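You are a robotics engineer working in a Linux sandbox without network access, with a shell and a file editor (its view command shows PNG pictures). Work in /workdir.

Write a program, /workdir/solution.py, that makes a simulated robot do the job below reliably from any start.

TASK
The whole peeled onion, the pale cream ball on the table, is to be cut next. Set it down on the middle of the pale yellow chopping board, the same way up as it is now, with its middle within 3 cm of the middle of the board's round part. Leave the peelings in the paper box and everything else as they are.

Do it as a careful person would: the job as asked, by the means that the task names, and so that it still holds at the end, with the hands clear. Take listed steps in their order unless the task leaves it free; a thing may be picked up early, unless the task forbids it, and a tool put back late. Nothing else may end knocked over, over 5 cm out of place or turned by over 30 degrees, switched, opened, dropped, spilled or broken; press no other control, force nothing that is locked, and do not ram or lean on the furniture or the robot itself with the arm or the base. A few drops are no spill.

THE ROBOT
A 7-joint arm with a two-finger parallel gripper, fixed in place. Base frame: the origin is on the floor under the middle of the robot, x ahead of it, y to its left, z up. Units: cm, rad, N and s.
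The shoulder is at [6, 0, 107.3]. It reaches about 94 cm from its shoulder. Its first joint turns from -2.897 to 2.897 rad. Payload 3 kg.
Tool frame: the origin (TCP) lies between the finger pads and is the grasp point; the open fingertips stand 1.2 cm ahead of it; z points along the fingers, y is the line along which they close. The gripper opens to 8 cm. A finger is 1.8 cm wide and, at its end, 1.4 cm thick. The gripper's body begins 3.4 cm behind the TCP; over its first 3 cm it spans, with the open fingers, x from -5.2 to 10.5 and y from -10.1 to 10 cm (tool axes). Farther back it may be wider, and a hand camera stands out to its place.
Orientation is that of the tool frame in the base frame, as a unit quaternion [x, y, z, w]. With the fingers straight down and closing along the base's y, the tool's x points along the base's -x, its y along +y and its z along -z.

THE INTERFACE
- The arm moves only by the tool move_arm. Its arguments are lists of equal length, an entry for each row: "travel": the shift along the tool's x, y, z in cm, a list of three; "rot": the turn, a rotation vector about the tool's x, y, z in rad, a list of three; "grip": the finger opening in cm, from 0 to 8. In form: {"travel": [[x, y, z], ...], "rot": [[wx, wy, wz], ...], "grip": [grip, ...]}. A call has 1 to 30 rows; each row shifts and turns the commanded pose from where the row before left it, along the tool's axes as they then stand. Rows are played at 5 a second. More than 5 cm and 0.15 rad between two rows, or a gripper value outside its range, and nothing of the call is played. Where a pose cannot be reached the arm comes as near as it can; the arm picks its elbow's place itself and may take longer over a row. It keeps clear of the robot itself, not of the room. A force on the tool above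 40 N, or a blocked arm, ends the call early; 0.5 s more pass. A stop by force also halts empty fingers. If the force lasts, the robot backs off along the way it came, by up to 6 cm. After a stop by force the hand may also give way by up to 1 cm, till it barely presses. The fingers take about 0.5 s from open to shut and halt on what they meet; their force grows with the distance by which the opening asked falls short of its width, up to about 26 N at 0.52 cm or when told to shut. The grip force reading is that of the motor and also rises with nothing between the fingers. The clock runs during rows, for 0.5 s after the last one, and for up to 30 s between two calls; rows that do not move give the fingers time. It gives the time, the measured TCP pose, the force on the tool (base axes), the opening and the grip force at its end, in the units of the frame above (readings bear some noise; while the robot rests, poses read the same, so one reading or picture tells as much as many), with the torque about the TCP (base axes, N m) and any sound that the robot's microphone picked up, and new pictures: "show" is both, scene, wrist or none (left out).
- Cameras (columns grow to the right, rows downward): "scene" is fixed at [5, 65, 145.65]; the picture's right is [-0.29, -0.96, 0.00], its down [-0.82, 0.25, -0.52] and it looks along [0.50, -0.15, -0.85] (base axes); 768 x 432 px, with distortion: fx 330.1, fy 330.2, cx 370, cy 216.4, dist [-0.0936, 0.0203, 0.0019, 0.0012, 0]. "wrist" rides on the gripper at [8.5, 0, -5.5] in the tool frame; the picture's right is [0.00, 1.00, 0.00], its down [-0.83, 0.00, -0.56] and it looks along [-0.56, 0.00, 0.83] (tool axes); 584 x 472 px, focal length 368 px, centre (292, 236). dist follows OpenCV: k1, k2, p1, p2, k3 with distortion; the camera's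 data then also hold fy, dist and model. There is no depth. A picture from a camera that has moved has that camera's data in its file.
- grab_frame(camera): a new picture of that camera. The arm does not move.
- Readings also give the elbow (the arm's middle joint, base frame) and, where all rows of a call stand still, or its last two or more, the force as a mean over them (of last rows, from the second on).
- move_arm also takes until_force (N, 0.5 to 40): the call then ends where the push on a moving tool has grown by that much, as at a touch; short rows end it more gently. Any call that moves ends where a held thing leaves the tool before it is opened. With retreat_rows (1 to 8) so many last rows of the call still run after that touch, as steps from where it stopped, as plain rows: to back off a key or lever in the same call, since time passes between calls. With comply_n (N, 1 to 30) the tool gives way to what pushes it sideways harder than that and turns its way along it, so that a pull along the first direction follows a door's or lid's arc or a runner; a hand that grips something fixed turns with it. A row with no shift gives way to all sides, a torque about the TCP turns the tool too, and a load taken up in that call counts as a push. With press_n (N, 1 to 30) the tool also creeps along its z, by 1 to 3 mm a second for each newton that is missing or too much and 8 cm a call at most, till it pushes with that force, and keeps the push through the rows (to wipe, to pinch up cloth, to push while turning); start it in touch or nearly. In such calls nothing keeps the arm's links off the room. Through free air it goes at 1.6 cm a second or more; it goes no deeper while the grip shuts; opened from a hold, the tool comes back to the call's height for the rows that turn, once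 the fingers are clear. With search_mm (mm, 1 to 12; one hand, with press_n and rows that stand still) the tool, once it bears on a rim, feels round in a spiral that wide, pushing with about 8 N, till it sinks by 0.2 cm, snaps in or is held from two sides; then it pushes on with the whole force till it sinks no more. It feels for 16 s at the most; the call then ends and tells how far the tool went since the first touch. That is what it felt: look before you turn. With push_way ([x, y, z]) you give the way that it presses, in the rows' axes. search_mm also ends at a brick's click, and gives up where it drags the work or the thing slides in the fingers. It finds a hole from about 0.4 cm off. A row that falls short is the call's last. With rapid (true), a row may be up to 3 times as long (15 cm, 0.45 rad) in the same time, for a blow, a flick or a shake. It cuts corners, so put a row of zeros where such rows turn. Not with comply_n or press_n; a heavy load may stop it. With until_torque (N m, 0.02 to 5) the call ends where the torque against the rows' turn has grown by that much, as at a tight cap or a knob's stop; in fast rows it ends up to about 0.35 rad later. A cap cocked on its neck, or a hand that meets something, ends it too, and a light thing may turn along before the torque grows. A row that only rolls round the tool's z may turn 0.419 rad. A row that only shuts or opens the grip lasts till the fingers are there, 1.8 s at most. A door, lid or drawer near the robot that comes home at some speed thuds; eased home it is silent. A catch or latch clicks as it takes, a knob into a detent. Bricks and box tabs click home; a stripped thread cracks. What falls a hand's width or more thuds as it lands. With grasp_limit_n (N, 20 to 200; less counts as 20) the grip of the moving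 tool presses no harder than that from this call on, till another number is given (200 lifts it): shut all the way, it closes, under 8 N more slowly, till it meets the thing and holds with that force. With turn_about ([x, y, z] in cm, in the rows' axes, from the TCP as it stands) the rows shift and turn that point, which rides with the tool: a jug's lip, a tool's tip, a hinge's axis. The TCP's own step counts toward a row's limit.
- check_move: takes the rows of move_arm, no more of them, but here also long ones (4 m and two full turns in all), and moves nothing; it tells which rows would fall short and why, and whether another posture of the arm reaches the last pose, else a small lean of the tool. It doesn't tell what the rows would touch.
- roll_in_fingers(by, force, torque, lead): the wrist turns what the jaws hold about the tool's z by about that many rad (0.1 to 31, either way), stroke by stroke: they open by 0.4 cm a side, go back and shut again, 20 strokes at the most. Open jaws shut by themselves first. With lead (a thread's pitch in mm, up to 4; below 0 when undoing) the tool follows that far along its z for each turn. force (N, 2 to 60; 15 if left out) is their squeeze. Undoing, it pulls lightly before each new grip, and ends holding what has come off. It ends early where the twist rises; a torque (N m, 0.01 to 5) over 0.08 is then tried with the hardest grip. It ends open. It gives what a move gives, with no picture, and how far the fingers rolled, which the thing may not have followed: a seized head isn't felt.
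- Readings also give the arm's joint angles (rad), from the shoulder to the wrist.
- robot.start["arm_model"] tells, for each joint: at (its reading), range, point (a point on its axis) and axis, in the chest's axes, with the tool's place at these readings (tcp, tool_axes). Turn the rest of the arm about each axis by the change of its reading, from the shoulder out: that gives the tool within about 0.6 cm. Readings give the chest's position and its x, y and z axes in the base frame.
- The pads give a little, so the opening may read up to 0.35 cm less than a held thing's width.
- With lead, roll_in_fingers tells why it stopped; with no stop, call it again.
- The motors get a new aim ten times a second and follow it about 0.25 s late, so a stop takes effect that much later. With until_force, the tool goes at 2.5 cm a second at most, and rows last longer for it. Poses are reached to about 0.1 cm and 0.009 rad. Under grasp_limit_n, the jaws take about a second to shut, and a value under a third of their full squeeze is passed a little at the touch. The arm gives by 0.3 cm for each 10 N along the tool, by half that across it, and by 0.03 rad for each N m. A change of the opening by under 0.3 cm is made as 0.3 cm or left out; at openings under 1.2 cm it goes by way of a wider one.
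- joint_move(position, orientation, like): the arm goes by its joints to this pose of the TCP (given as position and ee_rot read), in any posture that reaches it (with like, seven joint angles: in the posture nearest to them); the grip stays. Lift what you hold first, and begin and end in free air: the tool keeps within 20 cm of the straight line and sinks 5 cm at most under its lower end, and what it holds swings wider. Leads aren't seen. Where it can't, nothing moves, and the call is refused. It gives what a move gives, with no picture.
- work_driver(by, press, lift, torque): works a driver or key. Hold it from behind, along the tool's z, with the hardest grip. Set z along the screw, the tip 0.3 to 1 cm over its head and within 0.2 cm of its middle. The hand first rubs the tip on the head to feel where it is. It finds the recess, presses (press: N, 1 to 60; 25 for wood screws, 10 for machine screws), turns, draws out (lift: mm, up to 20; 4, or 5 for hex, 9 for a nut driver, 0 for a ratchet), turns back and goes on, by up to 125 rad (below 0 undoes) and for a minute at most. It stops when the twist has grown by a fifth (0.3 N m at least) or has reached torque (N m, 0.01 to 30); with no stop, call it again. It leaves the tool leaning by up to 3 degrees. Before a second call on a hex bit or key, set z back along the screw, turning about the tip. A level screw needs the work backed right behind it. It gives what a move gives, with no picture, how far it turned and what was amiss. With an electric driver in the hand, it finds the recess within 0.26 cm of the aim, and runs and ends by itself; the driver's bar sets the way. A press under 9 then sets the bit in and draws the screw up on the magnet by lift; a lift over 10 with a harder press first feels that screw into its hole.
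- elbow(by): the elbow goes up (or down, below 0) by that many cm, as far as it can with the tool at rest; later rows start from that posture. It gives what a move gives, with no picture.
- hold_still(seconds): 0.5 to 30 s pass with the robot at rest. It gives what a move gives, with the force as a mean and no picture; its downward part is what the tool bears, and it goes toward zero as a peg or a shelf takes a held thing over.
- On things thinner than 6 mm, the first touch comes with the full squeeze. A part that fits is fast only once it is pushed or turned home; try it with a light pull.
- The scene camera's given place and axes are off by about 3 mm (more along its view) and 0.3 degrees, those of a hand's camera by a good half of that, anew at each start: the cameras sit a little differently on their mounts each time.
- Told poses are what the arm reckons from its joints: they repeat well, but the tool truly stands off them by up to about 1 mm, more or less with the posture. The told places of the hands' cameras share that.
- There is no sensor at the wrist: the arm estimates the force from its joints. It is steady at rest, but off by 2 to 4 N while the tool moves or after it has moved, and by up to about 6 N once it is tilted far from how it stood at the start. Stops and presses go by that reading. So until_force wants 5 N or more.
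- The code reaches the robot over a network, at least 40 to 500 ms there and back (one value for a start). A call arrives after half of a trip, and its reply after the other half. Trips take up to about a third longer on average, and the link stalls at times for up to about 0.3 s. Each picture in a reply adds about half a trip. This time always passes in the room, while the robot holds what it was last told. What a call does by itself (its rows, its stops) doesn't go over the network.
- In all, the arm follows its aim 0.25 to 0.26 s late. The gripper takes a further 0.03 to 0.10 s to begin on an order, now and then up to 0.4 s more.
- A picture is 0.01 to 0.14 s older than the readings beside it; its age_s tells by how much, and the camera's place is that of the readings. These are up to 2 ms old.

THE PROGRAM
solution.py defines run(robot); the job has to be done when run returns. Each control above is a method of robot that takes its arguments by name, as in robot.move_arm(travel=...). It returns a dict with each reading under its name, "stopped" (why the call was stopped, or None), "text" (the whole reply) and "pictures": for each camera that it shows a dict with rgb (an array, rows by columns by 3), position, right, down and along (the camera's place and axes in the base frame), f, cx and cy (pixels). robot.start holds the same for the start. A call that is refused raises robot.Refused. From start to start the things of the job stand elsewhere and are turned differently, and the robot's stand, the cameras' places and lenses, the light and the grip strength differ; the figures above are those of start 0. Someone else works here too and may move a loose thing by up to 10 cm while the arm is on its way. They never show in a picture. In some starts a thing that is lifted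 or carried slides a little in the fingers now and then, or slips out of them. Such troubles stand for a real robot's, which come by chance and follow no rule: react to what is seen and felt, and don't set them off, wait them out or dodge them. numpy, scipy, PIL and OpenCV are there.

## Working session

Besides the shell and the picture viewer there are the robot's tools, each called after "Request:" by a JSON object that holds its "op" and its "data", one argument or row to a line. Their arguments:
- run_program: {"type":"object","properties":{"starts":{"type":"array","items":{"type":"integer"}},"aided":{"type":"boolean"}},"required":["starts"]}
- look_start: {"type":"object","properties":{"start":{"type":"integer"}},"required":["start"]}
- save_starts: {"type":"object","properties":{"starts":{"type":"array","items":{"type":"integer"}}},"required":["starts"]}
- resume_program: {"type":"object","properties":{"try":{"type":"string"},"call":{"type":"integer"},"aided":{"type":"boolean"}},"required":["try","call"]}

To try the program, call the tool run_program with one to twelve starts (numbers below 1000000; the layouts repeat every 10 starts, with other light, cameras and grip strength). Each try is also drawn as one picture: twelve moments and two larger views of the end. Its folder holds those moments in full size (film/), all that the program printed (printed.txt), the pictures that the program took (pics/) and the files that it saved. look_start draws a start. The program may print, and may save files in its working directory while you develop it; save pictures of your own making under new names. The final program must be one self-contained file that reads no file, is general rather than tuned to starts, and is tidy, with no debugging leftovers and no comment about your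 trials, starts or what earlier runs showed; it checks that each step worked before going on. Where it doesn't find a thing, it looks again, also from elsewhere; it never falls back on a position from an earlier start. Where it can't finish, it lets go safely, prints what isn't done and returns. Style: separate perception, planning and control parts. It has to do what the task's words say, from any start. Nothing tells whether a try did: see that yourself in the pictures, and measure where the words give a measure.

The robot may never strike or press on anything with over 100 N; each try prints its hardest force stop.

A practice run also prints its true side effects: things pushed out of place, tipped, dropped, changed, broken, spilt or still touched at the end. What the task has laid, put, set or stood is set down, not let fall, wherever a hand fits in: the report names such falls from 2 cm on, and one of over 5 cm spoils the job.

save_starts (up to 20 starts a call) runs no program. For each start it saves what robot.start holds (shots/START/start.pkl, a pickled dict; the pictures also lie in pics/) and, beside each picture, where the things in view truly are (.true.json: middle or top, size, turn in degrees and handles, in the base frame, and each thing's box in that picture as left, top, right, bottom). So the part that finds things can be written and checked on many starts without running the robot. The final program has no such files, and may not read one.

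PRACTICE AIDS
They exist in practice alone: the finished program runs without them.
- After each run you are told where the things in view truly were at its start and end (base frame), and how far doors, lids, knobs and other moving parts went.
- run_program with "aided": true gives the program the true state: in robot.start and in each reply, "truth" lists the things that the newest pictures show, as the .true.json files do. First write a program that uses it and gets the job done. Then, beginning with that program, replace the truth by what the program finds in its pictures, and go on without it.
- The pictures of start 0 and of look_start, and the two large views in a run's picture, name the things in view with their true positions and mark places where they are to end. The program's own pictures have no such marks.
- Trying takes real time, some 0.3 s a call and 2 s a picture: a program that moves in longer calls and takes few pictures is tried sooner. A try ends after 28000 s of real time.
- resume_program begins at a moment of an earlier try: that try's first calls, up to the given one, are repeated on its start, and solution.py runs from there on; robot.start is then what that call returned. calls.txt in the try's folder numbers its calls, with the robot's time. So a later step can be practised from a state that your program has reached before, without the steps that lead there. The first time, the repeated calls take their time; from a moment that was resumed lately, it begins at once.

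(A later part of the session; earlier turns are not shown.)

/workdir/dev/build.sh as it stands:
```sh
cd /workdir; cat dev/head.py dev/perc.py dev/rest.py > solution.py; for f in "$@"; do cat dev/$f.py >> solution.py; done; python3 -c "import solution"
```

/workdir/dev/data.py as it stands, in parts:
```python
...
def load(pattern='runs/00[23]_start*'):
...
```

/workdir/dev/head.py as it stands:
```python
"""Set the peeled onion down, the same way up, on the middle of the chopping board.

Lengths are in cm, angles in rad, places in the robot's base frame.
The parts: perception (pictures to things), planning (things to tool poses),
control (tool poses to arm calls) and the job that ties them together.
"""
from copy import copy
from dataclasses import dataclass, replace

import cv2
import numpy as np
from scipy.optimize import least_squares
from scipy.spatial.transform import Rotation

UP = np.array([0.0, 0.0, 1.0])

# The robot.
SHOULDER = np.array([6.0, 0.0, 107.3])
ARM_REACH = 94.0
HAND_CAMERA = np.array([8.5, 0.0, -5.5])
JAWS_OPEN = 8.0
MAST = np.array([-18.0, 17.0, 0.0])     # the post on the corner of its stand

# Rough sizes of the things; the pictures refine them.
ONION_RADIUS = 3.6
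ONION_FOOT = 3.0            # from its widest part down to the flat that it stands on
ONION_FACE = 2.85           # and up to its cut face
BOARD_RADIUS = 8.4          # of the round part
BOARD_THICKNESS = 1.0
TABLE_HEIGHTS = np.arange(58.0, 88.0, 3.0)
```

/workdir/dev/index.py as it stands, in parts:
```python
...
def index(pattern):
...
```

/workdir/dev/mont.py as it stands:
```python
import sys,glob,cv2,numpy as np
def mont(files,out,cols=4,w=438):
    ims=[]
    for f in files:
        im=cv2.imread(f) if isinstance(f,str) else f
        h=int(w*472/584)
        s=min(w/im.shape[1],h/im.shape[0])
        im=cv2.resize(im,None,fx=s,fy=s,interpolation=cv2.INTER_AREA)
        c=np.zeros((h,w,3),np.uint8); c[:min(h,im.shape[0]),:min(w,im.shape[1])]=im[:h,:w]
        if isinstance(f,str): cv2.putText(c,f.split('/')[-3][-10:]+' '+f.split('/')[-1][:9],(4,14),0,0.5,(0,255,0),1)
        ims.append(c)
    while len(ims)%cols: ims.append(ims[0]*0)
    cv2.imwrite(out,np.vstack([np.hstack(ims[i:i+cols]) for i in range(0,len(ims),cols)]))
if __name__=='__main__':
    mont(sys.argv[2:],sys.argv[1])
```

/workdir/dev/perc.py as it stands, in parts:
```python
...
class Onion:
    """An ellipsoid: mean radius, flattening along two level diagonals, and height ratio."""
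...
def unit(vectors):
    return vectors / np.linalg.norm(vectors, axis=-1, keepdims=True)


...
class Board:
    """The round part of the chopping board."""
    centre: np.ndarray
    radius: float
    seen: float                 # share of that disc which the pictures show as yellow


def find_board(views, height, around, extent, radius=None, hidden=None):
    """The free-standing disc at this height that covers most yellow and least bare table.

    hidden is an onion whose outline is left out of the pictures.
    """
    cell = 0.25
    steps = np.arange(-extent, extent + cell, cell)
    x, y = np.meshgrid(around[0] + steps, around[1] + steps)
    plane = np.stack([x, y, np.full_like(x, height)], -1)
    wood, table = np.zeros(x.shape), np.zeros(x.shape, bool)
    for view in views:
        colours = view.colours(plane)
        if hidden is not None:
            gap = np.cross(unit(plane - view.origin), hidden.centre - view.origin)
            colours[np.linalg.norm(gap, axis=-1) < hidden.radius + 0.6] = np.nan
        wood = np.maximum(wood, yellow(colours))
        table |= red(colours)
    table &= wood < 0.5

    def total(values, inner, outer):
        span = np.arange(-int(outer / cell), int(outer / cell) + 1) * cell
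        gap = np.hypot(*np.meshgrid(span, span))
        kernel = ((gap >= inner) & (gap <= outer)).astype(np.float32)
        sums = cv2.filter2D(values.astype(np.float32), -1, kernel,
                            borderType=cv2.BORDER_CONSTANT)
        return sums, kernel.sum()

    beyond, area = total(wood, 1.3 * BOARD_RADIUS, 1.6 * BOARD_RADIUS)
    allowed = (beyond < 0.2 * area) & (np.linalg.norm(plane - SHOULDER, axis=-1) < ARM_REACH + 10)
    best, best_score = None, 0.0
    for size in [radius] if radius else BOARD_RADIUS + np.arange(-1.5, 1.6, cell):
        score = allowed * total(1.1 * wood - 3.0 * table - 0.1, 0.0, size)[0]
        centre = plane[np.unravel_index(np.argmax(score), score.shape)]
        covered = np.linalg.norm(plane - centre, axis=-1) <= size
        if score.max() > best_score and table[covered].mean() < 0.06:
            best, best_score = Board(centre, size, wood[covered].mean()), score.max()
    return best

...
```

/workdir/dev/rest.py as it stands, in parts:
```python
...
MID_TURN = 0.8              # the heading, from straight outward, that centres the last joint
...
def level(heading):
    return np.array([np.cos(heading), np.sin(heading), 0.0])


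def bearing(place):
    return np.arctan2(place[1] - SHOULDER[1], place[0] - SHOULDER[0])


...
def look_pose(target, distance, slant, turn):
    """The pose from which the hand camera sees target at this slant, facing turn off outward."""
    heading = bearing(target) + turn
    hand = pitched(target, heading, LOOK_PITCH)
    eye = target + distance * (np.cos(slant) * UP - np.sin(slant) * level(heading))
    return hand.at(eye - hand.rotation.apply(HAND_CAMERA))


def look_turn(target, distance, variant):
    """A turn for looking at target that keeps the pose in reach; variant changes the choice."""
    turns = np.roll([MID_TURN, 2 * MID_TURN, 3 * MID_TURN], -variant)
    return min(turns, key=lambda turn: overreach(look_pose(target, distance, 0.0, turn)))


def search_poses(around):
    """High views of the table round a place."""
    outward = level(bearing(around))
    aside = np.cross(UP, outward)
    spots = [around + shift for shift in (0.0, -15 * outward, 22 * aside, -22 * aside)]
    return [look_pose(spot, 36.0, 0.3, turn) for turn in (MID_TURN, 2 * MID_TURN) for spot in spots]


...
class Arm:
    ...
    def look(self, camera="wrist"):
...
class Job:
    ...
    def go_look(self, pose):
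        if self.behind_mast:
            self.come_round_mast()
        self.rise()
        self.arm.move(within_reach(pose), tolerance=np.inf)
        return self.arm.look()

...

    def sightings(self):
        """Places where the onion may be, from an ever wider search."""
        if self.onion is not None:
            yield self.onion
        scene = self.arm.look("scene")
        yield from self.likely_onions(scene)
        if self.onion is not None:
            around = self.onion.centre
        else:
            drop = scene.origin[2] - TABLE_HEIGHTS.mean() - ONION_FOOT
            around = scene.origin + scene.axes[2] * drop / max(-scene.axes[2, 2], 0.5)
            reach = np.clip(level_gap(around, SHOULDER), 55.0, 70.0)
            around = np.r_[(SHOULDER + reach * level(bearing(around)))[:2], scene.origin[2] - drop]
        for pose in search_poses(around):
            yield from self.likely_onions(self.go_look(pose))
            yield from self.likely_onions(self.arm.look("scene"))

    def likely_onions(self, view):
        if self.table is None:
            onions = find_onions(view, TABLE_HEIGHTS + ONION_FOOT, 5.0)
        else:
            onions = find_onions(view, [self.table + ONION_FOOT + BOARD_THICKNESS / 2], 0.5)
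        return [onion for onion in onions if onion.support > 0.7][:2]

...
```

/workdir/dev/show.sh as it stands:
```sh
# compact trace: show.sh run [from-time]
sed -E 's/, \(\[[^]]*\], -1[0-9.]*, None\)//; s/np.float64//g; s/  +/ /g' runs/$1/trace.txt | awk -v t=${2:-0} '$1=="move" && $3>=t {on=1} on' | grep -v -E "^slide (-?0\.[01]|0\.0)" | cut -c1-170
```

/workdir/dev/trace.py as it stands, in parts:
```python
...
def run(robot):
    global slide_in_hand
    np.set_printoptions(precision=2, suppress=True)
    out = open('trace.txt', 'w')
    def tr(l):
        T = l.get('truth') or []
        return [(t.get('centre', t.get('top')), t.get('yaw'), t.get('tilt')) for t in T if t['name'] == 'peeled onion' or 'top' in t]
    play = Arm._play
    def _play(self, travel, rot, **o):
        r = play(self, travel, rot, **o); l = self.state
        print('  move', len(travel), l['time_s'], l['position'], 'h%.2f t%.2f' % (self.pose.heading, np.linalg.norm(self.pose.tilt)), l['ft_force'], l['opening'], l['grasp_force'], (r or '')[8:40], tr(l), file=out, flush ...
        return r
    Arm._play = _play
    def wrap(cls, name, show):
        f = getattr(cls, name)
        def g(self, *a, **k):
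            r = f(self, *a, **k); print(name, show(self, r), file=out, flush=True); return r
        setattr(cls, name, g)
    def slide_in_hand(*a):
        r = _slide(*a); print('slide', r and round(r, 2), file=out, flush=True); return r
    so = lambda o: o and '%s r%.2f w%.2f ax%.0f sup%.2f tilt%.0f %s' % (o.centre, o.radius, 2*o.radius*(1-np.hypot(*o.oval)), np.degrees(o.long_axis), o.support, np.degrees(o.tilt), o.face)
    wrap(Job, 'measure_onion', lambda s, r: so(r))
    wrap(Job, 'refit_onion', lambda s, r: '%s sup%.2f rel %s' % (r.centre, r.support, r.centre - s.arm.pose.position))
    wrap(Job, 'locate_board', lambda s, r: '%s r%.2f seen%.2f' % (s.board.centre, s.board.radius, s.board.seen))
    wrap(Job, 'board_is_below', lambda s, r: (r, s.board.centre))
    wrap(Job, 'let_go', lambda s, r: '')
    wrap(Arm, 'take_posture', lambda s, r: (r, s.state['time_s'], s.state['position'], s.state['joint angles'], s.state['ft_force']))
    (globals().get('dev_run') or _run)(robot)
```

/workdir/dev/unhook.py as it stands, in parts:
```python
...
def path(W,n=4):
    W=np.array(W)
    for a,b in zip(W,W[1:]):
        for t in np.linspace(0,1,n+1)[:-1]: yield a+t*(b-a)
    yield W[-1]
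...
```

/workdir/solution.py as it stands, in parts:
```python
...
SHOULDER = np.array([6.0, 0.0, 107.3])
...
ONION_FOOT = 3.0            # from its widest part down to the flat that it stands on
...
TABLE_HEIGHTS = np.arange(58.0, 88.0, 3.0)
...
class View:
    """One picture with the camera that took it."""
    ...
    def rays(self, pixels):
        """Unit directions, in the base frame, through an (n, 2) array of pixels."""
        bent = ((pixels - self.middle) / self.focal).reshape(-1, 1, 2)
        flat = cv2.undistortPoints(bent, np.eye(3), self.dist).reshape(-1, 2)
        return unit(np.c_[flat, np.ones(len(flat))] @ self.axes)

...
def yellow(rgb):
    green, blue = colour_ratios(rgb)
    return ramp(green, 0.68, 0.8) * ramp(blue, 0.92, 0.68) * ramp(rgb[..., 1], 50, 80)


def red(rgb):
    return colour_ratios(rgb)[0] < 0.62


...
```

Request:
{"op": "run_program", "data": {
  "starts": [300,301,323,341,533,543],
  "aided": false
}}

```text
start 300: the program ran to its end; ended at 45 s after 41 calls; force stops 0; side effects: none; picture: runs/023_start300/film.png
truly, at the start (base frame, cm): peeled onion middle [37.9, 55.2, 74.9], turned 151.0 degrees; bamboo chopping board top [23.5, 70.0, 73.0], turned -135.0 degrees
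truly, at the end (base frame, cm): peeled onion middle [23.7, 69.3, 75.9], turned 151.0 degrees; bamboo chopping board middle [23.5, 68.5, 72.5], turned -109.0 degrees; carrot peeling middle [27.7, 83.9, 74.3], turned -134.0 degrees; carrot peeling middle [28.9, 84.0, 74.6], turned -131.0 degrees; onion skin middle [32.3, 86.1, 75.1], turned -139.0 degrees; onion skin middle [29.8, 85.8, 74.4], turned -135.0 degrees; outer onion layer middle [26.9, 87.3, 75.1], turned -135.0 degrees; onion skin middle [25.3, 88.3, 73.7], turned -135.0 degrees; folded paper box middle [30.8, 89.4, 74.0], turned -146.0 degrees; onion end middle [36.1, 89.7, 72.6], turned -115.0 degrees; curry plate middle [0.7, 79.2, 74.2], turned -135.0 degrees; spoon middle [14.1, 95.5, 72.9], turned -130.0 degrees
truly, parts that move: upper handle of the garlic press turns from 0 (shut) to 125 (open) degrees: -0 at the start, -0 to -0 on the way, -0 at the end
The onion stands 0.2 cm from the board's middle.
Done.

start 301: the program ran to its end; ended at 71 s after 45 calls; force stops 0; side effects: none; picture: runs/023_start301/film.png
truly, at the start (base frame, cm): peeled onion middle [35.9, 61.0, 74.9], turned -152.0 degrees; bamboo chopping board top [16.4, 70.0, 73.0], turned -135.0 degrees
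truly, at the end (base frame, cm): peeled onion middle [16.7, 69.7, 75.9], turned -152.0 degrees; bamboo chopping board top [16.4, 70.0, 73.0], turned -135.0 degrees; bamboo chopping board middle [16.4, 68.5, 72.5], turned -109.0 degrees; carrot peeling middle [20.7, 83.8, 74.3], turned -134.0 degrees; carrot peeling middle [21.8, 84.0, 74.6], turned -131.0 degrees; onion skin middle [25.3, 86.1, 75.1], turned -139.0 degrees; onion skin middle [22.8, 85.8, 74.4], turned -135.0 degrees; outer onion layer middle [19.8, 87.3, 75.1], turned -135.0 degrees; onion skin middle [18.3, 88.3, 73.7], turned -135.0 degrees; folded paper box middle [23.8, 89.4, 74.0], turned -146.0 degrees; onion end middle [29.0, 89.7, 72.6], turned -115.0 degrees; curry plate middle [-6.4, 79.2, 74.2], turned -135.0 degrees; onion end middle [26.1, 94.2, 73.2], turned 65.0 degrees; spoon middle [7.1, 95.5, 72.9], turned -130.0 degrees; garlic skin middle [43.0, 88.5, 72.6], turned -125.0 degrees; garlic clove in its skin middle [44.0, 87.8, 72.7], turned -125.0 degrees
The onion stands 0.3 cm from the board's middle.
Done.

start 323: the program ran to its end; ended at 53 s after 43 calls; force stops 0; side effects: none; picture: runs/023_start323/film.png
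truly, at the start (base frame, cm): peeled onion middle [5.6, 52.7, 74.9], turned -52.0 degrees; bamboo chopping board top [12.9, 73.5, 73.0], turned -135.0 degrees; bamboo chopping board middle [12.9, 72.1, 72.5], turned -109.0 degrees
truly, at the end (base frame, cm): peeled onion middle [13.3, 73.1, 75.9], turned -51.0 degrees; bamboo chopping board top [12.9, 73.5, 73.0], turned -135.0 degrees; bamboo chopping board middle [12.9, 72.1, 72.5], turned -109.0 degrees; carrot peeling middle [17.1, 87.4, 74.3], turned -134.0 degrees; carrot peeling middle [18.3, 87.5, 74.6], turned -131.0 degrees; onion skin middle [21.8, 89.6, 75.1], turned -139.0 degrees; onion skin middle [19.2, 89.4, 74.4], turned -135.0 degrees; outer onion layer middle [16.3, 90.8, 75.1], turned -135.0 degrees; onion skin middle [14.7, 91.9, 73.7], turned -135.0 degrees; folded paper box middle [20.2, 92.9, 74.0], turned -146.0 degrees; onion end middle [25.5, 93.3, 72.6], turned -115.0 degrees; curry plate middle [-9.9, 82.7, 74.2], turned -135.0 degrees; spoon middle [3.5, 99.0, 72.9], turned -130.0 degrees; block of curry roux middle [46.6, 90.7, 73.3], turned -135.0 degrees; small black dish middle [40.0, 99.3, 73.0], turned -135.0 degrees; block of curry roux middle [49.0, 88.4, 73.3], turned -135.0 degrees
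truly, parts that move: dial turns from 0 (shut) to 355 (open) degrees: 0 at the start, 0 to 0 on the way, 0 at the end; upper handle of the garlic press turns from 0 (shut) to 125 (open) degrees: -0 at the start, -0 to -0 on the way, -0 at the end
The onion stands 0.2 cm from the board's middle.
Done.

start 341: the program ran to its end; ended at 76 s after 49 calls; force stops 0; side effects: none; picture: runs/023_start341/film.png
truly, at the start (base frame, cm): peeled onion middle [35.9, 61.0, 74.9], turned -152.0 degrees; bamboo chopping board top [16.5, 70.0, 73.0], turned -135.0 degrees; bamboo chopping board middle [16.4, 68.5, 72.5], turned -109.0 degrees; curry plate middle [-6.4, 79.2, 74.2], turned -135.0 degrees
truly, at the end (base frame, cm): peeled onion middle [16.6, 69.7, 75.9], turned -152.0 degrees; bamboo chopping board top [16.5, 70.0, 73.0], turned -135.0 degrees; bamboo chopping board middle [16.4, 68.5, 72.5], turned -109.0 degrees; carrot peeling middle [20.7, 83.8, 74.3], turned -134.0 degrees; carrot peeling middle [21.8, 84.0, 74.6], turned -131.0 degrees; onion skin middle [25.3, 86.1, 75.1], turned -139.0 degrees; onion skin middle [22.8, 85.8, 74.4], turned -135.0 degrees; outer onion layer middle [19.8, 87.3, 75.1], turned -135.0 degrees; onion skin middle [18.3, 88.3, 73.7], turned -135.0 degrees; folded paper box middle [23.8, 89.4, 74.0], turned -146.0 degrees; onion end middle [29.0, 89.7, 72.6], turned -115.0 degrees; curry plate middle [-6.4, 79.2, 74.2], turned -135.0 degrees; spoon middle [7.1, 95.5, 72.9], turned -130.0 degrees; small black dish middle [43.5, 95.8, 73.0], turned -135.0 degrees; block of curry roux middle [52.5, 84.8, 73.3], turned -135.0 degrees; dial middle [31.5, 107.8, 76.8], turned to 0.0 degrees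 (shut 0.0, open 355.0)
truly, parts that move: dial turns from 0 (shut) to 355 (open) degrees: 0 at the start, 0 to 0 on the way, 0 at the end; upper handle of the garlic press turns from 0 (shut) to 125 (open) degrees: -0 at the start, -0 to -0 on the way, -0 at the end
The onion stands 0.2 cm from the board's middle.
Done.

start 533: the program ran to its end; ended at 965 s after 647 calls; force stops 0; side effects: none; picture: runs/023_start533/film.png
truly, at the start (base frame, cm): peeled onion middle [5.6, 52.7, 74.9], turned -51.0 degrees; bamboo chopping board top [12.9, 73.5, 73.0], turned -135.0 degrees; bamboo chopping board middle [12.9, 72.1, 72.5], turned -109.0 degrees; onion skin middle [21.7, 89.6, 75.1], turned -139.0 degrees
truly, at the end (base frame, cm): peeled onion middle [5.6, 52.7, 74.9], turned -51.0 degrees; bamboo chopping board top [12.9, 73.5, 73.0], turned -135.0 degrees
Setback: the onion is not to be seen.
Setback: the onion is not to be seen.
Setback: the onion is not to be seen.
Setback: the onion is not to be seen.
Setback: the onion is not to be seen.
Setback: the onion is not to be seen.
Setback: the onion is not to be seen.
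Setback: the onion is not to be seen.
Setback: the onion is not to be seen.
Setback: the onion is not to be seen.
Setback: the onion is not to be seen.
Setback: the onion is not to be seen.
Setback: the onion is not to be seen.
Setback: the onion is not to be seen.
Setback: the onion is not to be seen.
Not done: the onion is not confirmed on the board, as the onion is not to be seen.

start 543: the program ran to its end; ended at 55 s after 43 calls; force stops 0; side effects: none; picture: runs/023_start543/film.png
truly, at the start (base frame, cm): peeled onion middle [5.6, 52.7, 74.9], turned -52.0 degrees; bamboo chopping board top [12.9, 73.5, 73.0], turned -135.0 degrees; bamboo chopping board middle [12.9, 72.1, 72.5], turned -109.0 degrees
truly, at the end (base frame, cm): peeled onion middle [13.5, 73.1, 75.9], turned -51.0 degrees; bamboo chopping board top [12.9, 73.5, 73.0], turned -135.0 degrees; bamboo chopping board middle [12.9, 72.1, 72.5], turned -109.0 degrees; carrot peeling middle [17.1, 87.4, 74.3], turned -134.0 degrees; carrot peeling middle [18.3, 87.5, 74.6], turned -131.0 degrees; onion skin middle [21.8, 89.6, 75.1], turned -139.0 degrees; onion skin middle [19.2, 89.4, 74.4], turned -135.0 degrees; outer onion layer middle [16.3, 90.8, 75.1], turned -135.0 degrees; onion skin middle [14.7, 91.9, 73.7], turned -135.0 degrees; folded paper box middle [20.2, 92.9, 74.0], turned -146.0 degrees; onion end middle [25.5, 93.3, 72.6], turned -115.0 degrees; curry plate middle [-9.9, 82.7, 74.2], turned -135.0 degrees; spoon middle [3.5, 99.0, 72.9], turned -130.0 degrees; block of curry roux middle [46.6, 90.7, 73.3], turned -135.0 degrees; small black dish middle [40.0, 99.3, 73.0], turned -135.0 degrees; block of curry roux middle [49.0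, 88.4, 73.3], turned -135.0 degrees
truly, parts that move: upper handle of the garlic press turns from 0 (shut) to 125 (open) degrees: -0 at the start, -0 to -0 on the way, -0 at the end; dial turns from 0 (shut) to 355 (open) degrees: 0 at the start, 0 to 0 on the way, 0 at the end
The onion stands 0.4 cm from the board's middle.
Done.
```

```bash
cd /workdir; python - <<'E'
import sys,glob,json; sys.path.insert(0,'dev')
from mont import mont
fs=sorted(glob.glob('runs/023_start533/pics/*.png')); print(len(fs))
sel=[fs[0]]+[f for f in fs if 'wrist' in f][1:12]
for f in sel: print(f[-13:],json.load(open(f[:-3]+'json'))['position'])
mont(sel,'/tmp/m.png',4,400)
E
```

```text
393
000_scene.png [40.0, -50.0, 129.65]
004_wrist.png [-23.8, 37.95, 108.87]
007_wrist.png [-16.73, 31.6, 108.88]
010_wrist.png [-39.81, 25.63, 108.9]
013_wrist.png [-9.24, 50.08, 108.6]
017_wrist.png [-27.51, 45.39, 108.92]
020_wrist.png [-22.18, 40.47, 108.91]
022_wrist.png [-22.2, 40.48, 108.91]
025_wrist.png [-22.2, 40.48, 108.91]
028_wrist.png [-45.94, 31.36, 108.89]
031_wrist.png [-9.82, 58.34, 108.89]
036_wrist.png [-23.7, 37.9, 108.81]
```

View /tmp/m.png

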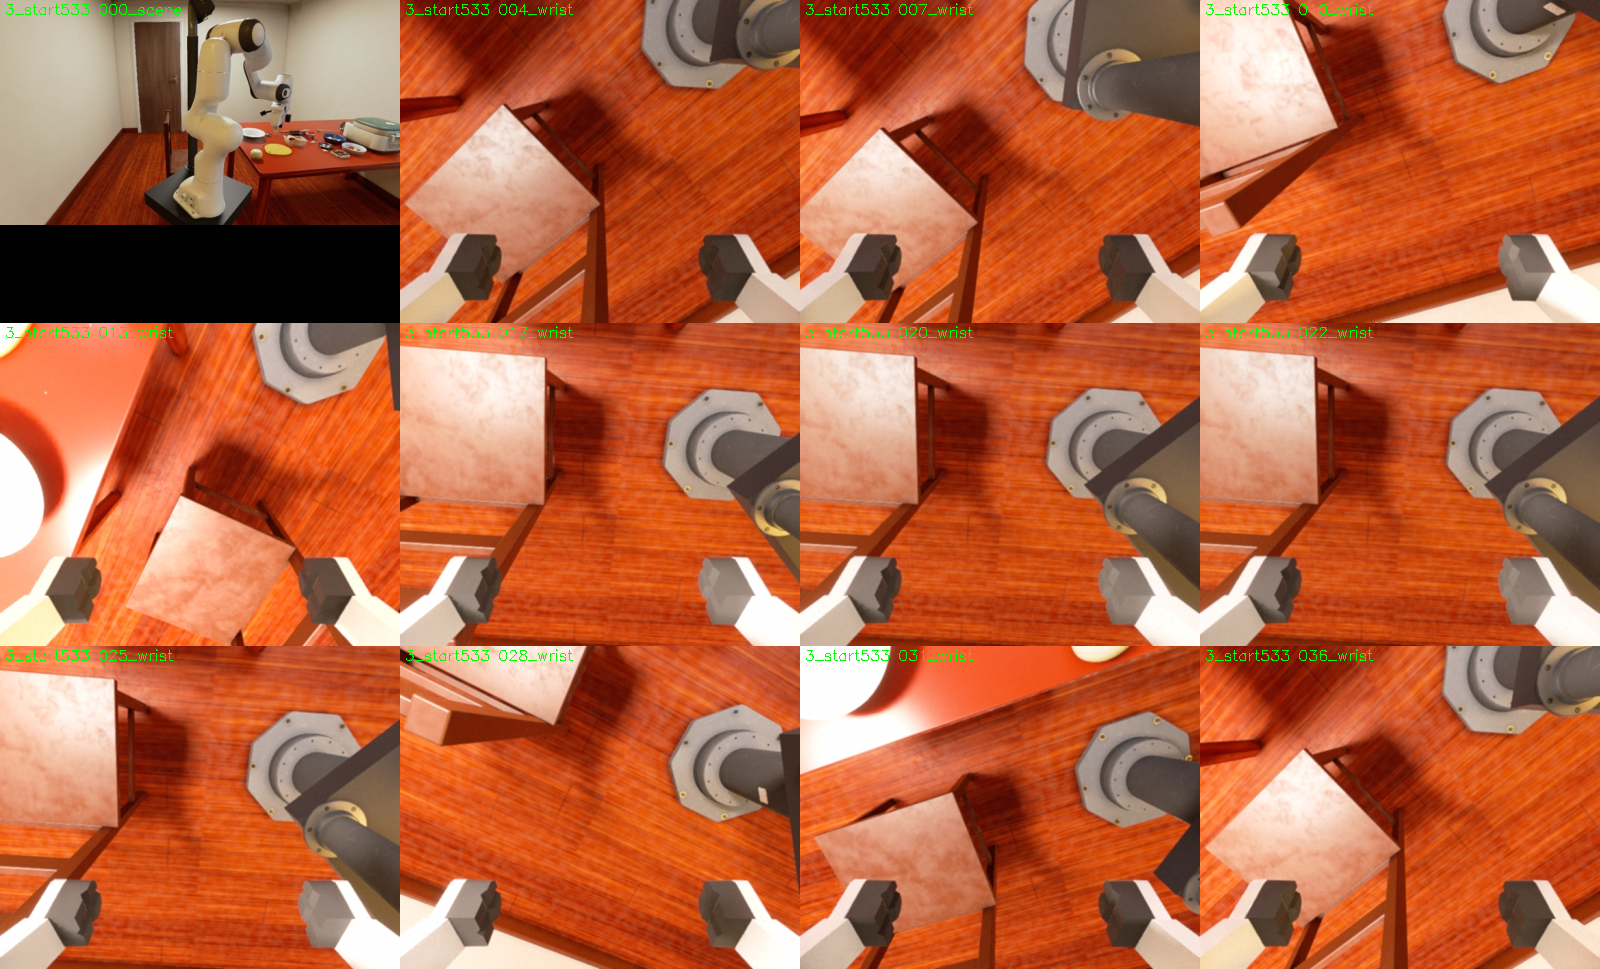

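```bash
cd /workdir; python - <<'E'
import pickle,glob,json,numpy as np,collections
C=collections.defaultdict(list)
for d in sorted(glob.glob('shots/*')):
    j=json.load(open(d+'/pics/000_scene.json')); C[tuple(np.round(j['position']).astype(int).tolist())].append(d[6:])
for k,v in sorted(C.items(),key=lambda kv:-len(kv[1])): print(k,len(v),v[:4])
print(pickle.load(open('shots/533/start.pkl','rb'))['position'])
import sys,cv2; sys.path.insert(0,'dev')
from solution_009 import View
n='shots/13'; j=json.load(open(n+'/pics/000_scene.json')); j['rgb']=cv2.imread(n+'/pics/000_scene.png'); v=View(j)
r=v.rays(np.array([(205,103),(100,200),(10,300),(265,40)],float)); print((v.origin+r*(-v.origin[2]/r[:,2:])).round(0).tolist())
E
cp solution.py dev/solution_022.py
python - <<'E'
p='/workdir/dev/rest.py'; s=open(p).read()
def sub(old,new):
    global s
    assert s.count(old)==1,old
    s=s.replace(old,new)
sub('''def search_poses(around):
    """High views of the table round a place."""
''','''def high_pose(spot, turn):
    """A wide view of a spot, with the hand well above what stands there."""
    return look_pose(spot, 36.0, 0.3, turn)


def search_poses(around):
    """High views of the table round a place."""
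''')
sub('''    return [look_pose(spot, 36.0, 0.3, turn) for turn in (MID_TURN, 2 * MID_TURN) for spot in spots]
''','''    return [high_pose(spot, turn) for turn in (MID_TURN, 2 * MID_TURN) for spot in spots]


def survey_poses(hand, height):
    """High views all round the robot's front, there and back, beginning near the hand."""
    bearings = np.linspace(-1.75, 1.75, 9)
    foot = np.r_[SHOULDER[:2], height]
    loop = [high_pose(foot + 54.0 * level(angle), MID_TURN) for angle in bearings]
    loop += [high_pose(foot + 64.0 * level(angle), 2 * MID_TURN) for angle in bearings[::-1]]
    first = np.argmin(np.abs(bearings - bearing(hand.position)))
    return loop[first:] + loop[:first]
''')
a=s.index('    def sightings(self):'); b=s.index('    def likely_onions')
s=s[:a]+'''    def sightings(self):
        """Places where the onion may be: where it last was, then what high views show."""
        if self.onion is not None:
            yield self.onion
        for pose in self.viewpoints():
            yield from self.likely_onions(self.go_look(pose))

    def viewpoints(self):
        """An ever wider search, beginning where the scene camera shows something like it."""
        height = (TABLE_HEIGHTS.mean() if self.table is None else self.table) + ONION_FOOT
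        for rough in self.likely_onions(self.arm.look("scene")):
            spot = np.r_[rough.centre[:2], max(rough.centre[2], height)]
            yield high_pose(spot, look_turn(spot, self.ONION_DISTANCE, self.setbacks))
        if self.onion is not None:
            yield from search_poses(self.onion.centre)
        yield from survey_poses(self.arm.pose, height)

'''+s[b:]
open(p,'w').write(s)
p='/workdir/dev/trace.py'; s=open(p).read()
sub('''    wrap(Job, 'let_go', lambda s, r: '')
''','''    wrap(Job, 'let_go', lambda s, r: '')
    wrap(Job, 'likely_onions', lambda s, r: [so(o)[:50] for o in r])
''')
open(p,'w').write(s)
E
sh dev/build.sh trace
```

```text
(40, 65, 130) 29 ['11', '18', '2', '305']
(5, 65, 146) 20 ['0', '10', '303', '312']
(5, 65, 130) 18 ['12', '14', '19', '308']
(40, 65, 146) 18 ['13', '304', '306', '333']
(5, 50, 130) 17 ['1', '15', '300', '325']
(22, 65, 130) 12 ['316', '330', '334', '403']
(22, 65, 146) 12 ['319', '320', '321', '324']
(40, 50, 130) 10 ['16', '302', '307', '310']
(22, 50, 130) 8 ['3', '315', '426', '446']
(40, 50, 146) 7 ['17', '311', '336', '417']
(22, 50, 146) 5 ['301', '343', '348', '354']
(40, -50, 146) 2 ['323', '543']
(5, 50, 146) 1 ['337']
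(40, -65, 146) 1 ['341']
(40, -50, 130) 1 ['533']
[17.09, 50.21, 95.82]
[[80.0, -93.0, 0.0], [142.0, -51.0, 0.0], [187.0, -14.0, 0.0], [37.0, -131.0, 0.0]]
```

Request:
{"op": "run_program", "data": {
  "starts": [533,301,341],
  "aided": true
}}

```text
start 533: the program ran to its end; ended at 279 s after 204 calls; force stops 0; side effects: none; picture: runs/024_start533/film.png
truly, at the start (base frame, cm): peeled onion middle [5.6, 52.7, 74.9], turned -51.0 degrees; bamboo chopping board top [12.9, 73.5, 73.0], turned -135.0 degrees; bamboo chopping board middle [12.9, 72.1, 72.5], turned -109.0 degrees; onion skin middle [21.7, 89.6, 75.1], turned -139.0 degrees
truly, at the end (base frame, cm): peeled onion middle [13.7, 73.2, 75.9], turned -51.0 degrees; bamboo chopping board top [12.9, 73.5, 73.0], turned -135.0 degrees; bamboo chopping board middle [12.9, 72.1, 72.5], turned -109.0 degrees; carrot peeling middle [17.1, 87.4, 74.3], turned -134.0 degrees; carrot peeling middle [18.3, 87.5, 74.6], turned -131.0 degrees; onion skin middle [21.7, 89.6, 75.1], turned -139.0 degrees; onion skin middle [19.2, 89.4, 74.4], turned -135.0 degrees; outer onion layer middle [16.3, 90.8, 75.1], turned -135.0 degrees; onion skin middle [14.7, 91.9, 73.7], turned -135.0 degrees; folded paper box middle [20.2, 92.9, 74.0], turned -146.0 degrees; onion end middle [25.5, 93.3, 72.6], turned -115.0 degrees; curry plate middle [-9.9, 82.7, 74.2], turned -135.0 degrees; spoon middle [3.5, 99.0, 72.9], turned -130.0 degrees; block of curry roux middle [46.6, 90.7, 73.3], turned -135.0 degrees; small black dish middle [39.9, 99.4, 73.0], turned -135.0 degrees; block of curry roux middle [48.9, 88.4, 73.3], turned -135.0 degrees
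truly, parts that move: upper handle of the garlic press turns from 0 (shut) to 125 (open) degrees: -0 at the start, -0 to -0 on the way, -0 at the end; dial turns from 0 (shut) to 355 (open) degrees: 0 at the start, 0 to 0 on the way, 0 at the end
Setback: the board is not to be seen.
Setback: the board is not to be seen.
Setback: the board is not to be seen.
Setback: the board is not to be seen.
Setback: the board is not to be seen.
Setback: the arm fell short of a pose.
The onion stands 0.4 cm from the board's middle.
Done.

start 301: the program ran to its end; ended at 134 s after 81 calls; force stops 0; side effects: none; picture: runs/024_start301/film.png
truly, at the start (base frame, cm): peeled onion middle [35.9, 61.0, 74.9], turned -152.0 degrees; bamboo chopping board top [16.4, 70.0, 73.0], turned -135.0 degrees
truly, at the end (base frame, cm): peeled onion middle [17.0, 69.3, 75.9], turned -147.0 degrees; bamboo chopping board middle [16.4, 68.5, 72.5], turned -109.0 degrees; carrot peeling middle [20.7, 83.8, 74.3], turned -134.0 degrees; carrot peeling middle [21.8, 84.0, 74.6], turned -131.0 degrees; onion skin middle [25.3, 86.1, 75.1], turned -139.0 degrees; onion skin middle [22.8, 85.8, 74.4], turned -135.0 degrees; outer onion layer middle [19.8, 87.3, 75.1], turned -135.0 degrees; onion skin middle [18.3, 88.3, 73.7], turned -135.0 degrees; folded paper box middle [23.8, 89.4, 74.0], turned -146.0 degrees; onion end middle [29.0, 89.7, 72.6], turned -115.0 degrees; curry plate middle [-6.4, 79.2, 74.2], turned -135.0 degrees; spoon middle [7.1, 95.5, 72.9], turned -130.0 degrees; garlic skin middle [43.0, 88.5, 72.6], turned -125.0 degrees; garlic clove in its skin middle [44.0, 87.8, 72.7], turned -125.0 degrees; garlic skin middle [34.2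, 98.5, 72.6], turned -55.0 degrees; garlic clove in its skin middle [35.2, 99.2, 72.7], turned -55.0 degrees
Setback: the onion slipped in the fingers.
Setback: the onion slipped in the fingers.
The onion stands 0.3 cm from the board's middle.
Done.

start 341: the program ran to its end; ended at 63 s after 44 calls; force stops 0; side effects: none; picture: runs/024_start341/film.png
truly, at the start (base frame, cm): peeled onion middle [35.9, 61.0, 74.9], turned -152.0 degrees; bamboo chopping board top [16.5, 70.0, 73.0], turned -135.0 degrees; bamboo chopping board middle [16.4, 68.5, 72.5], turned -109.0 degrees; curry plate middle [-6.4, 79.2, 74.2], turned -135.0 degrees
truly, at the end (base frame, cm): peeled onion middle [16.6, 69.7, 75.9], turned -152.0 degrees; bamboo chopping board top [16.5, 70.0, 73.0], turned -135.0 degrees; bamboo chopping board middle [16.4, 68.5, 72.5], turned -109.0 degrees; carrot peeling middle [20.7, 83.8, 74.3], turned -134.0 degrees; carrot peeling middle [21.8, 84.0, 74.6], turned -131.0 degrees; onion skin middle [25.3, 86.1, 75.1], turned -139.0 degrees; onion skin middle [22.8, 85.8, 74.4], turned -135.0 degrees; outer onion layer middle [19.8, 87.3, 75.1], turned -135.0 degrees; onion skin middle [18.3, 88.3, 73.7], turned -135.0 degrees; folded paper box middle [23.8, 89.4, 74.0], turned -146.0 degrees; onion end middle [29.0, 89.7, 72.6], turned -115.0 degrees; curry plate middle [-6.4, 79.2, 74.2], turned -135.0 degrees; spoon middle [7.1, 95.5, 72.9], turned -130.0 degrees; small black dish middle [43.5, 95.8, 73.0], turned -135.0 degrees; block of curry roux middle [52.5, 84.8, 73.3], turned -135.0 degrees; dial middle [31.5, 107.8, 76.8], turned to 0.0 degrees (shut 0.0, open 355.0)
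truly, parts that move: dial turns from 0 (shut) to 355 (open) degrees: 0 at the start, 0 to 0 on the way, 0 at the end; upper handle of the garlic press turns from 0 (shut) to 125 (open) degrees: -0 at the start, -0 to -0 on the way, -0 at the end
The onion stands 0.2 cm from the board's middle.
Done.
```

```bash
cd /workdir; for r in $(ls -d runs/024_*); do echo $r; grep -E "^(likely|measure|locate|board_is)" $r/trace.txt | cut -c1-130; done
```

```text
runs/024_start301
likely_onions ['[36.75 62.78 65.56] r3.59 w6.86 ax51 sup0.96 tilt0']
likely_onions ['[36.25 60.93 75.97] r3.59 w6.91 ax32 sup1.00 tilt0']
measure_onion [35.86 61.02 74.84] r3.67 w7.11 ax41 sup1.00 tilt6 [-0.04 -0.1   0.99]
locate_board [16.86 69.77 72.84] r8.65 seen0.97
measure_onion [30.6  63.34 74.83] r3.67 w7.12 ax43 sup1.00 tilt4 [-0.06 -0.01  1.  ]
locate_board [16.86 69.52 72.84] r8.65 seen0.98
measure_onion [23.2  65.65 75.94] r3.66 w7.08 ax46 sup0.99 tilt3 [-0.04 -0.05  1.  ]
locate_board [17.11 69.27 72.84] r8.90 seen0.91
board_is_below (True, array([17.11, 69.27, 72.84]))
measure_onion [17.05 69.32 75.82] r3.66 w7.11 ax46 sup1.00 tilt3 [-0.05 -0.04  1.  ]
locate_board [16.86 69.52 72.84] r8.65 seen0.80
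runs/024_start341
likely_onions ['[35.12 74.24 68.38] r3.62 w6.65 ax-17 sup0.79 tilt']
likely_onions ['[36.17 61.5  75.95] r3.60 w6.82 ax41 sup1.00 tilt0']
measure_onion [35.94 60.88 75.01] r3.66 w7.07 ax42 sup1.00 tilt6 [-0.03 -0.11  0.99]
locate_board [16.94 69.63 73.01] r8.65 seen0.98
board_is_below (True, array([16.94, 69.63, 73.01]))
measure_onion [16.72 69.71 75.95] r3.65 w7.07 ax38 sup1.00 tilt1 [-0.01 -0.02  1.  ]
locate_board [16.94 69.63 73.01] r8.65 seen0.78
runs/024_start533
likely_onions []
likely_onions ['[ 5.63 52.7  75.14] r3.60 w7.18 ax9 sup0.89 tilt0 ']
measure_onion [ 5.74 52.69 74.99] r3.73 w7.20 ax-36 sup1.00 tilt6 [ 0.03 -0.1   0.99]
measure_onion [ 5.75 52.74 75.32] r3.68 w7.10 ax-37 sup1.00 tilt6 [ 0.03 -0.1   0.99]
measure_onion [ 5.66 52.84 75.27] r3.68 w7.11 ax-36 sup1.00 tilt7 [0.12 0.01 0.99]
measure_onion [ 5.69 52.64 74.99] r3.72 w7.19 ax-37 sup1.00 tilt2 [-0.03  0.02  1.  ]
measure_onion [ 5.69 52.73 75.29] r3.68 w7.11 ax-37 sup1.00 tilt7 [ 0.08 -0.1   0.99]
measure_onion [ 5.66 52.83 75.31] r3.67 w7.09 ax-36 sup1.00 tilt5 [ 0.09 -0.01  1.  ]
locate_board [13.16 73.33 72.99] r8.65 seen0.98
board_is_below (False, array([-8.84, 93.08, 72.99]))
measure_onion [ 5.64 52.87 74.98] r3.73 w7.20 ax-37 sup1.00 tilt6 [ 0.03 -0.09  1.  ]
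locate_board [13.41 73.33 72.99] r8.65 seen0.98
board_is_below (True, array([13.41, 73.33, 72.99]))
measure_onion [13.84 73.21 76.27] r3.67 w7.07 ax-31 sup0.99 tilt3 [ 0.05 -0.02  1.  ]
locate_board [13.41 73.33 72.99] r8.65 seen0.74
```

```bash
cd /workdir; sh dev/show.sh 024_start533 | grep -A12 "board_is_below (False" | cut -c1-140; cat > /tmp/b.py <<'E'
import json,numpy as np,cv2,sys,glob
sys.path.insert(0,'/workdir')
from solution import *
def view(f):
    j=json.load(open(f[:-4]+'.json')); j['rgb']=cv2.imread(f)[...,::-1]; return View(j)
fs=sorted(glob.glob('runs/024_start533/pics/*scene.png')); print(len(fs))
rows=[]
for f in (fs[2],fs[-2]):
    v=view(f); im=cv2.imread(f)
    m=np.stack([0*yellow(v.rgb),yellow(v.rgb)*255,np.maximum(yellow(v.rgb)*255,red(v.rgb)*120)],-1).astype(np.uint8)
    rows.append(np.hstack([im,m]))
cv2.imwrite('/tmp/m.png',np.vstack(rows))
E
python /tmp/b.py
```

```text
board_is_below (False, array([-8.84, 93.08, 72.99]))
 move 5 201.3 [10.85, 75.35, 77.58] h2.51 t0.01 [0.8, 0.8, -3.2] 6.91 42.2 [([10.9, 75.3, 76.9], -51.0, 0)]
 move 14 204.4 [5.55, 80.12, 77.68] h2.51 t0.01 [-0.2, 0.3, -2.7] 6.91 42.2 [([5.6, 80.0, 77.0], -51.0, 0)]
 move 7 205.9 [5.36, 80.18, 77.72] h2.51 t0.01 [-0.5, 0.8, -3.4] 6.91 41.4 [([5.4, 80.1, 77.0], -51.0, 0)]
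 move 30 213.1 [5.53, 53.01, 77.56] h2.51 t0.01 [-1.6, -0.5, -2.9] 6.91 42.0 [([5.6, 53.0, 76.9], -51.0, 0)]
 move 8 215.5 [5.48, 52.99, 75.53] h2.51 t0.01 [0.0, -0.9, -0.3] 6.91 42.2 in row 6: the force on the tool [([5.5, 52.9, 74.9], -51.0, 0)]
 move 3 217.0 [5.48, 52.99, 75.53] h2.51 t0.01 [0.0, -1.0, -0.6] 8.0 0.1 [([5.5, 52.9, 74.9], -51.0, 0)]
 move 8 219.4 [5.54, 52.93, 83.98] h2.51 t0.01 [-0.7, 0.1, -1.2] 8.0 0.1 [([5.5, 52.9, 74.9], -51.0, 0)]
let_go 
 move 6 221.3 [0.92, 57.42, 90.58] h2.38 t0.30 [0.0, -1.3, -0.7] 8.0 0.1 [([5.5, 52.9, 74.9], -51.0, 0)]
 move 6 224.3 [8.96, 49.76, 88.22] h2.38 t0.30 [-1.6, -0.5, 0.4] 8.0 0.0 [([5.5, 52.9, 74.9], -51.0, 0)]
 move 25 230.7 [5.09, 61.17, 85.78] h4.78 t0.30 [-1.2, 0.0, -0.5] 8.0 0.1 [([5.5, 52.9, 74.9], -51.0, 0)]
measure_onion [ 5.64 52.87 74.98] r3.73 w7.20 ax-37 sup1.00 tilt6 [ 0.03 -0.09 1. ]
15
```

View /tmp/m.png

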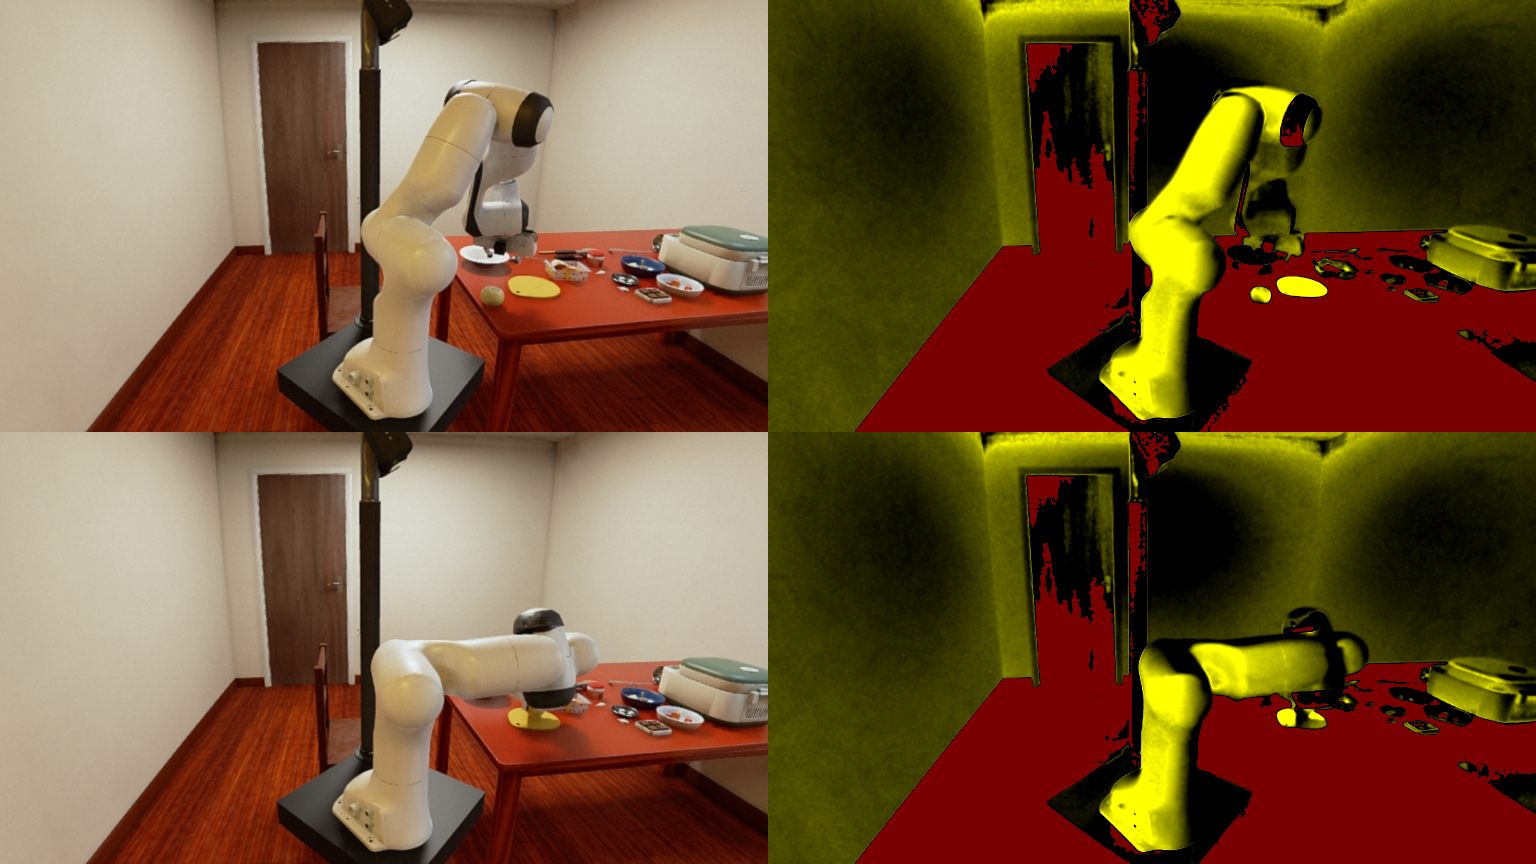

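```bash
cd /workdir; python - <<'E'
p='/workdir/dev/perc.py'; s=open(p).read()
def sub(old,new):
    global s
    assert s.count(old)==1,old
    s=s.replace(old,new)
sub('''def find_board(views, height, around, extent, radius=None, hidden=None):
    """The free-standing disc at this height that covers most yellow and least bare table.

    hidden is an onion whose outline is left out of the pictures.
    """
    cell = 0.25
    steps = np.arange(-extent, extent + cell, cell)
    x, y = np.meshgrid(around[0] + steps, around[1] + steps)
    plane = np.stack([x, y, np.full_like(x, height)], -1)
    wood, table = np.zeros(x.shape), np.zeros(x.shape, bool)
    for view in views:
        colours = view.colours(plane)
        if hidden is not None:
            gap = np.cross(unit(plane - view.origin), hidden.centre - view.origin)
            colours[np.linalg.norm(gap, axis=-1) < hidden.radius + 0.6] = np.nan
        wood = np.maximum(wood, yellow(colours))
        table |= red(colours)
    table &= wood < 0.5
''','''def find_board(view, around, within, radius=None, hidden=None):
    """The free-standing disc that covers most yellow and least bare table in a hand picture.

    It is sought at the height of around, and within that distance of it.
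    hidden is an onion whose outline is left out of the picture.
    """
    cell = 0.25
    extent = within + 1.6 * BOARD_RADIUS
    steps = np.arange(-extent, extent + cell, cell)
    x, y = np.meshgrid(steps, steps)
    plane = around + np.stack([x, y, np.zeros_like(x)], -1)
    colours = view.colours(plane)
    if hidden is not None:
        gap = np.cross(unit(plane - view.origin), hidden.centre - view.origin)
        colours[np.linalg.norm(gap, axis=-1) < hidden.radius + 0.6] = np.nan
    wood, table = yellow(colours), red(colours)
''')
sub('''    allowed = (beyond < 0.2 * area) & (np.linalg.norm(plane - SHOULDER, axis=-1) < ARM_REACH + 10)
''','''    allowed = (beyond < 0.2 * area) & (np.hypot(x, y) <= within)
    allowed &= np.linalg.norm(plane - SHOULDER, axis=-1) < ARM_REACH + 10
''')
sub("share of that disc which the pictures show as yellow","share of that disc which the picture shows as yellow")
open(p,'w').write(s)
E
cat > dev/t6.py <<'E'
import json,numpy as np,cv2,sys,glob,re
from multiprocessing import Pool
exec(open('dev/head.py').read()+open('dev/perc.py').read())
def view(f):
    j=json.load(open(f[:-4]+'.json')); j['rgb']=cv2.imread(f)[...,::-1]; return View(j)
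B={n:np.array([t for t in json.load(open(f'shots/{n}/pics/000_scene.true.json'))['things'] if 'top' in t][0]['top']) for n in range(10)}
def one(f):
    j=json.load(open(f[:-4]+'.json')); o=np.array(j['position']); d=np.array(j['down']); a=np.array(j['along'])
    z=unit(0.83*a-0.56*d); x=unit(-0.56*a-0.83*d); tcp=o-8.5*x+5.5*z
    n=int(re.search(r'start(\d+)',f).group(1)); b=B[n%10]; gap=np.linalg.norm((tcp-b)[:2])
    if not(77<tcp[2]<78.6 and gap<11): return None
    r=find_board(view(f),b+np.r_[(tcp-b)[:2],0],14,8.65,Onion(tcp+0.5*z,3.67))
    return f[5:-10],gap,(None if r is None else (np.linalg.norm((r.centre-b)[:2]),r.seen))
if __name__=='__main__':
    fs=[f for p in ('008','009','021','022','023','024') for f in sorted(glob.glob(f'runs/{p}_*/pics/*wrist.png'))]
    with Pool(4) as p: R=[r for r in p.map(one,fs) if r]
    for lo,hi in((0,2),(2,8.5),(8.5,11)):
        S=[r for r in R if lo<=r[1]<hi]; ok=np.array([r[2] for r in S if r[2]])
        print(lo,hi,len(S),'none',len(S)-len(ok),'err',np.percentile(ok[:,0],[10,50,75,90,100]).round(1),'seen',np.percentile(ok[:,1],[0,10,50,100]).round(2))
    print([(r[0],np.round(r[2],2).tolist() if r[2] else None) for r in R if r[1]<2 and (not r[2] or r[2][0]>1.2)][:14])
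E
python dev/t6.py
```

```text
0 2 90 none 0 err [0.4 0.7 0.8 0.9 1.9] seen [0.2  0.3  0.45 0.54]
2 8.5 47 none 11 err [ 0.5  0.8  1.1  2.6 10.8] seen [0.13 0.18 0.29 0.43]
8.5 11 45 none 12 err [0.4 1.1 1.5 1.9 5.9] seen [0.1  0.17 0.27 0.36]
[('021_start17/pics/056', [1.29, 0.5]), ('021_start17/pics/057', [1.3, 0.5]), ('022_start455/pics/035', [1.87, 0.41])]
```

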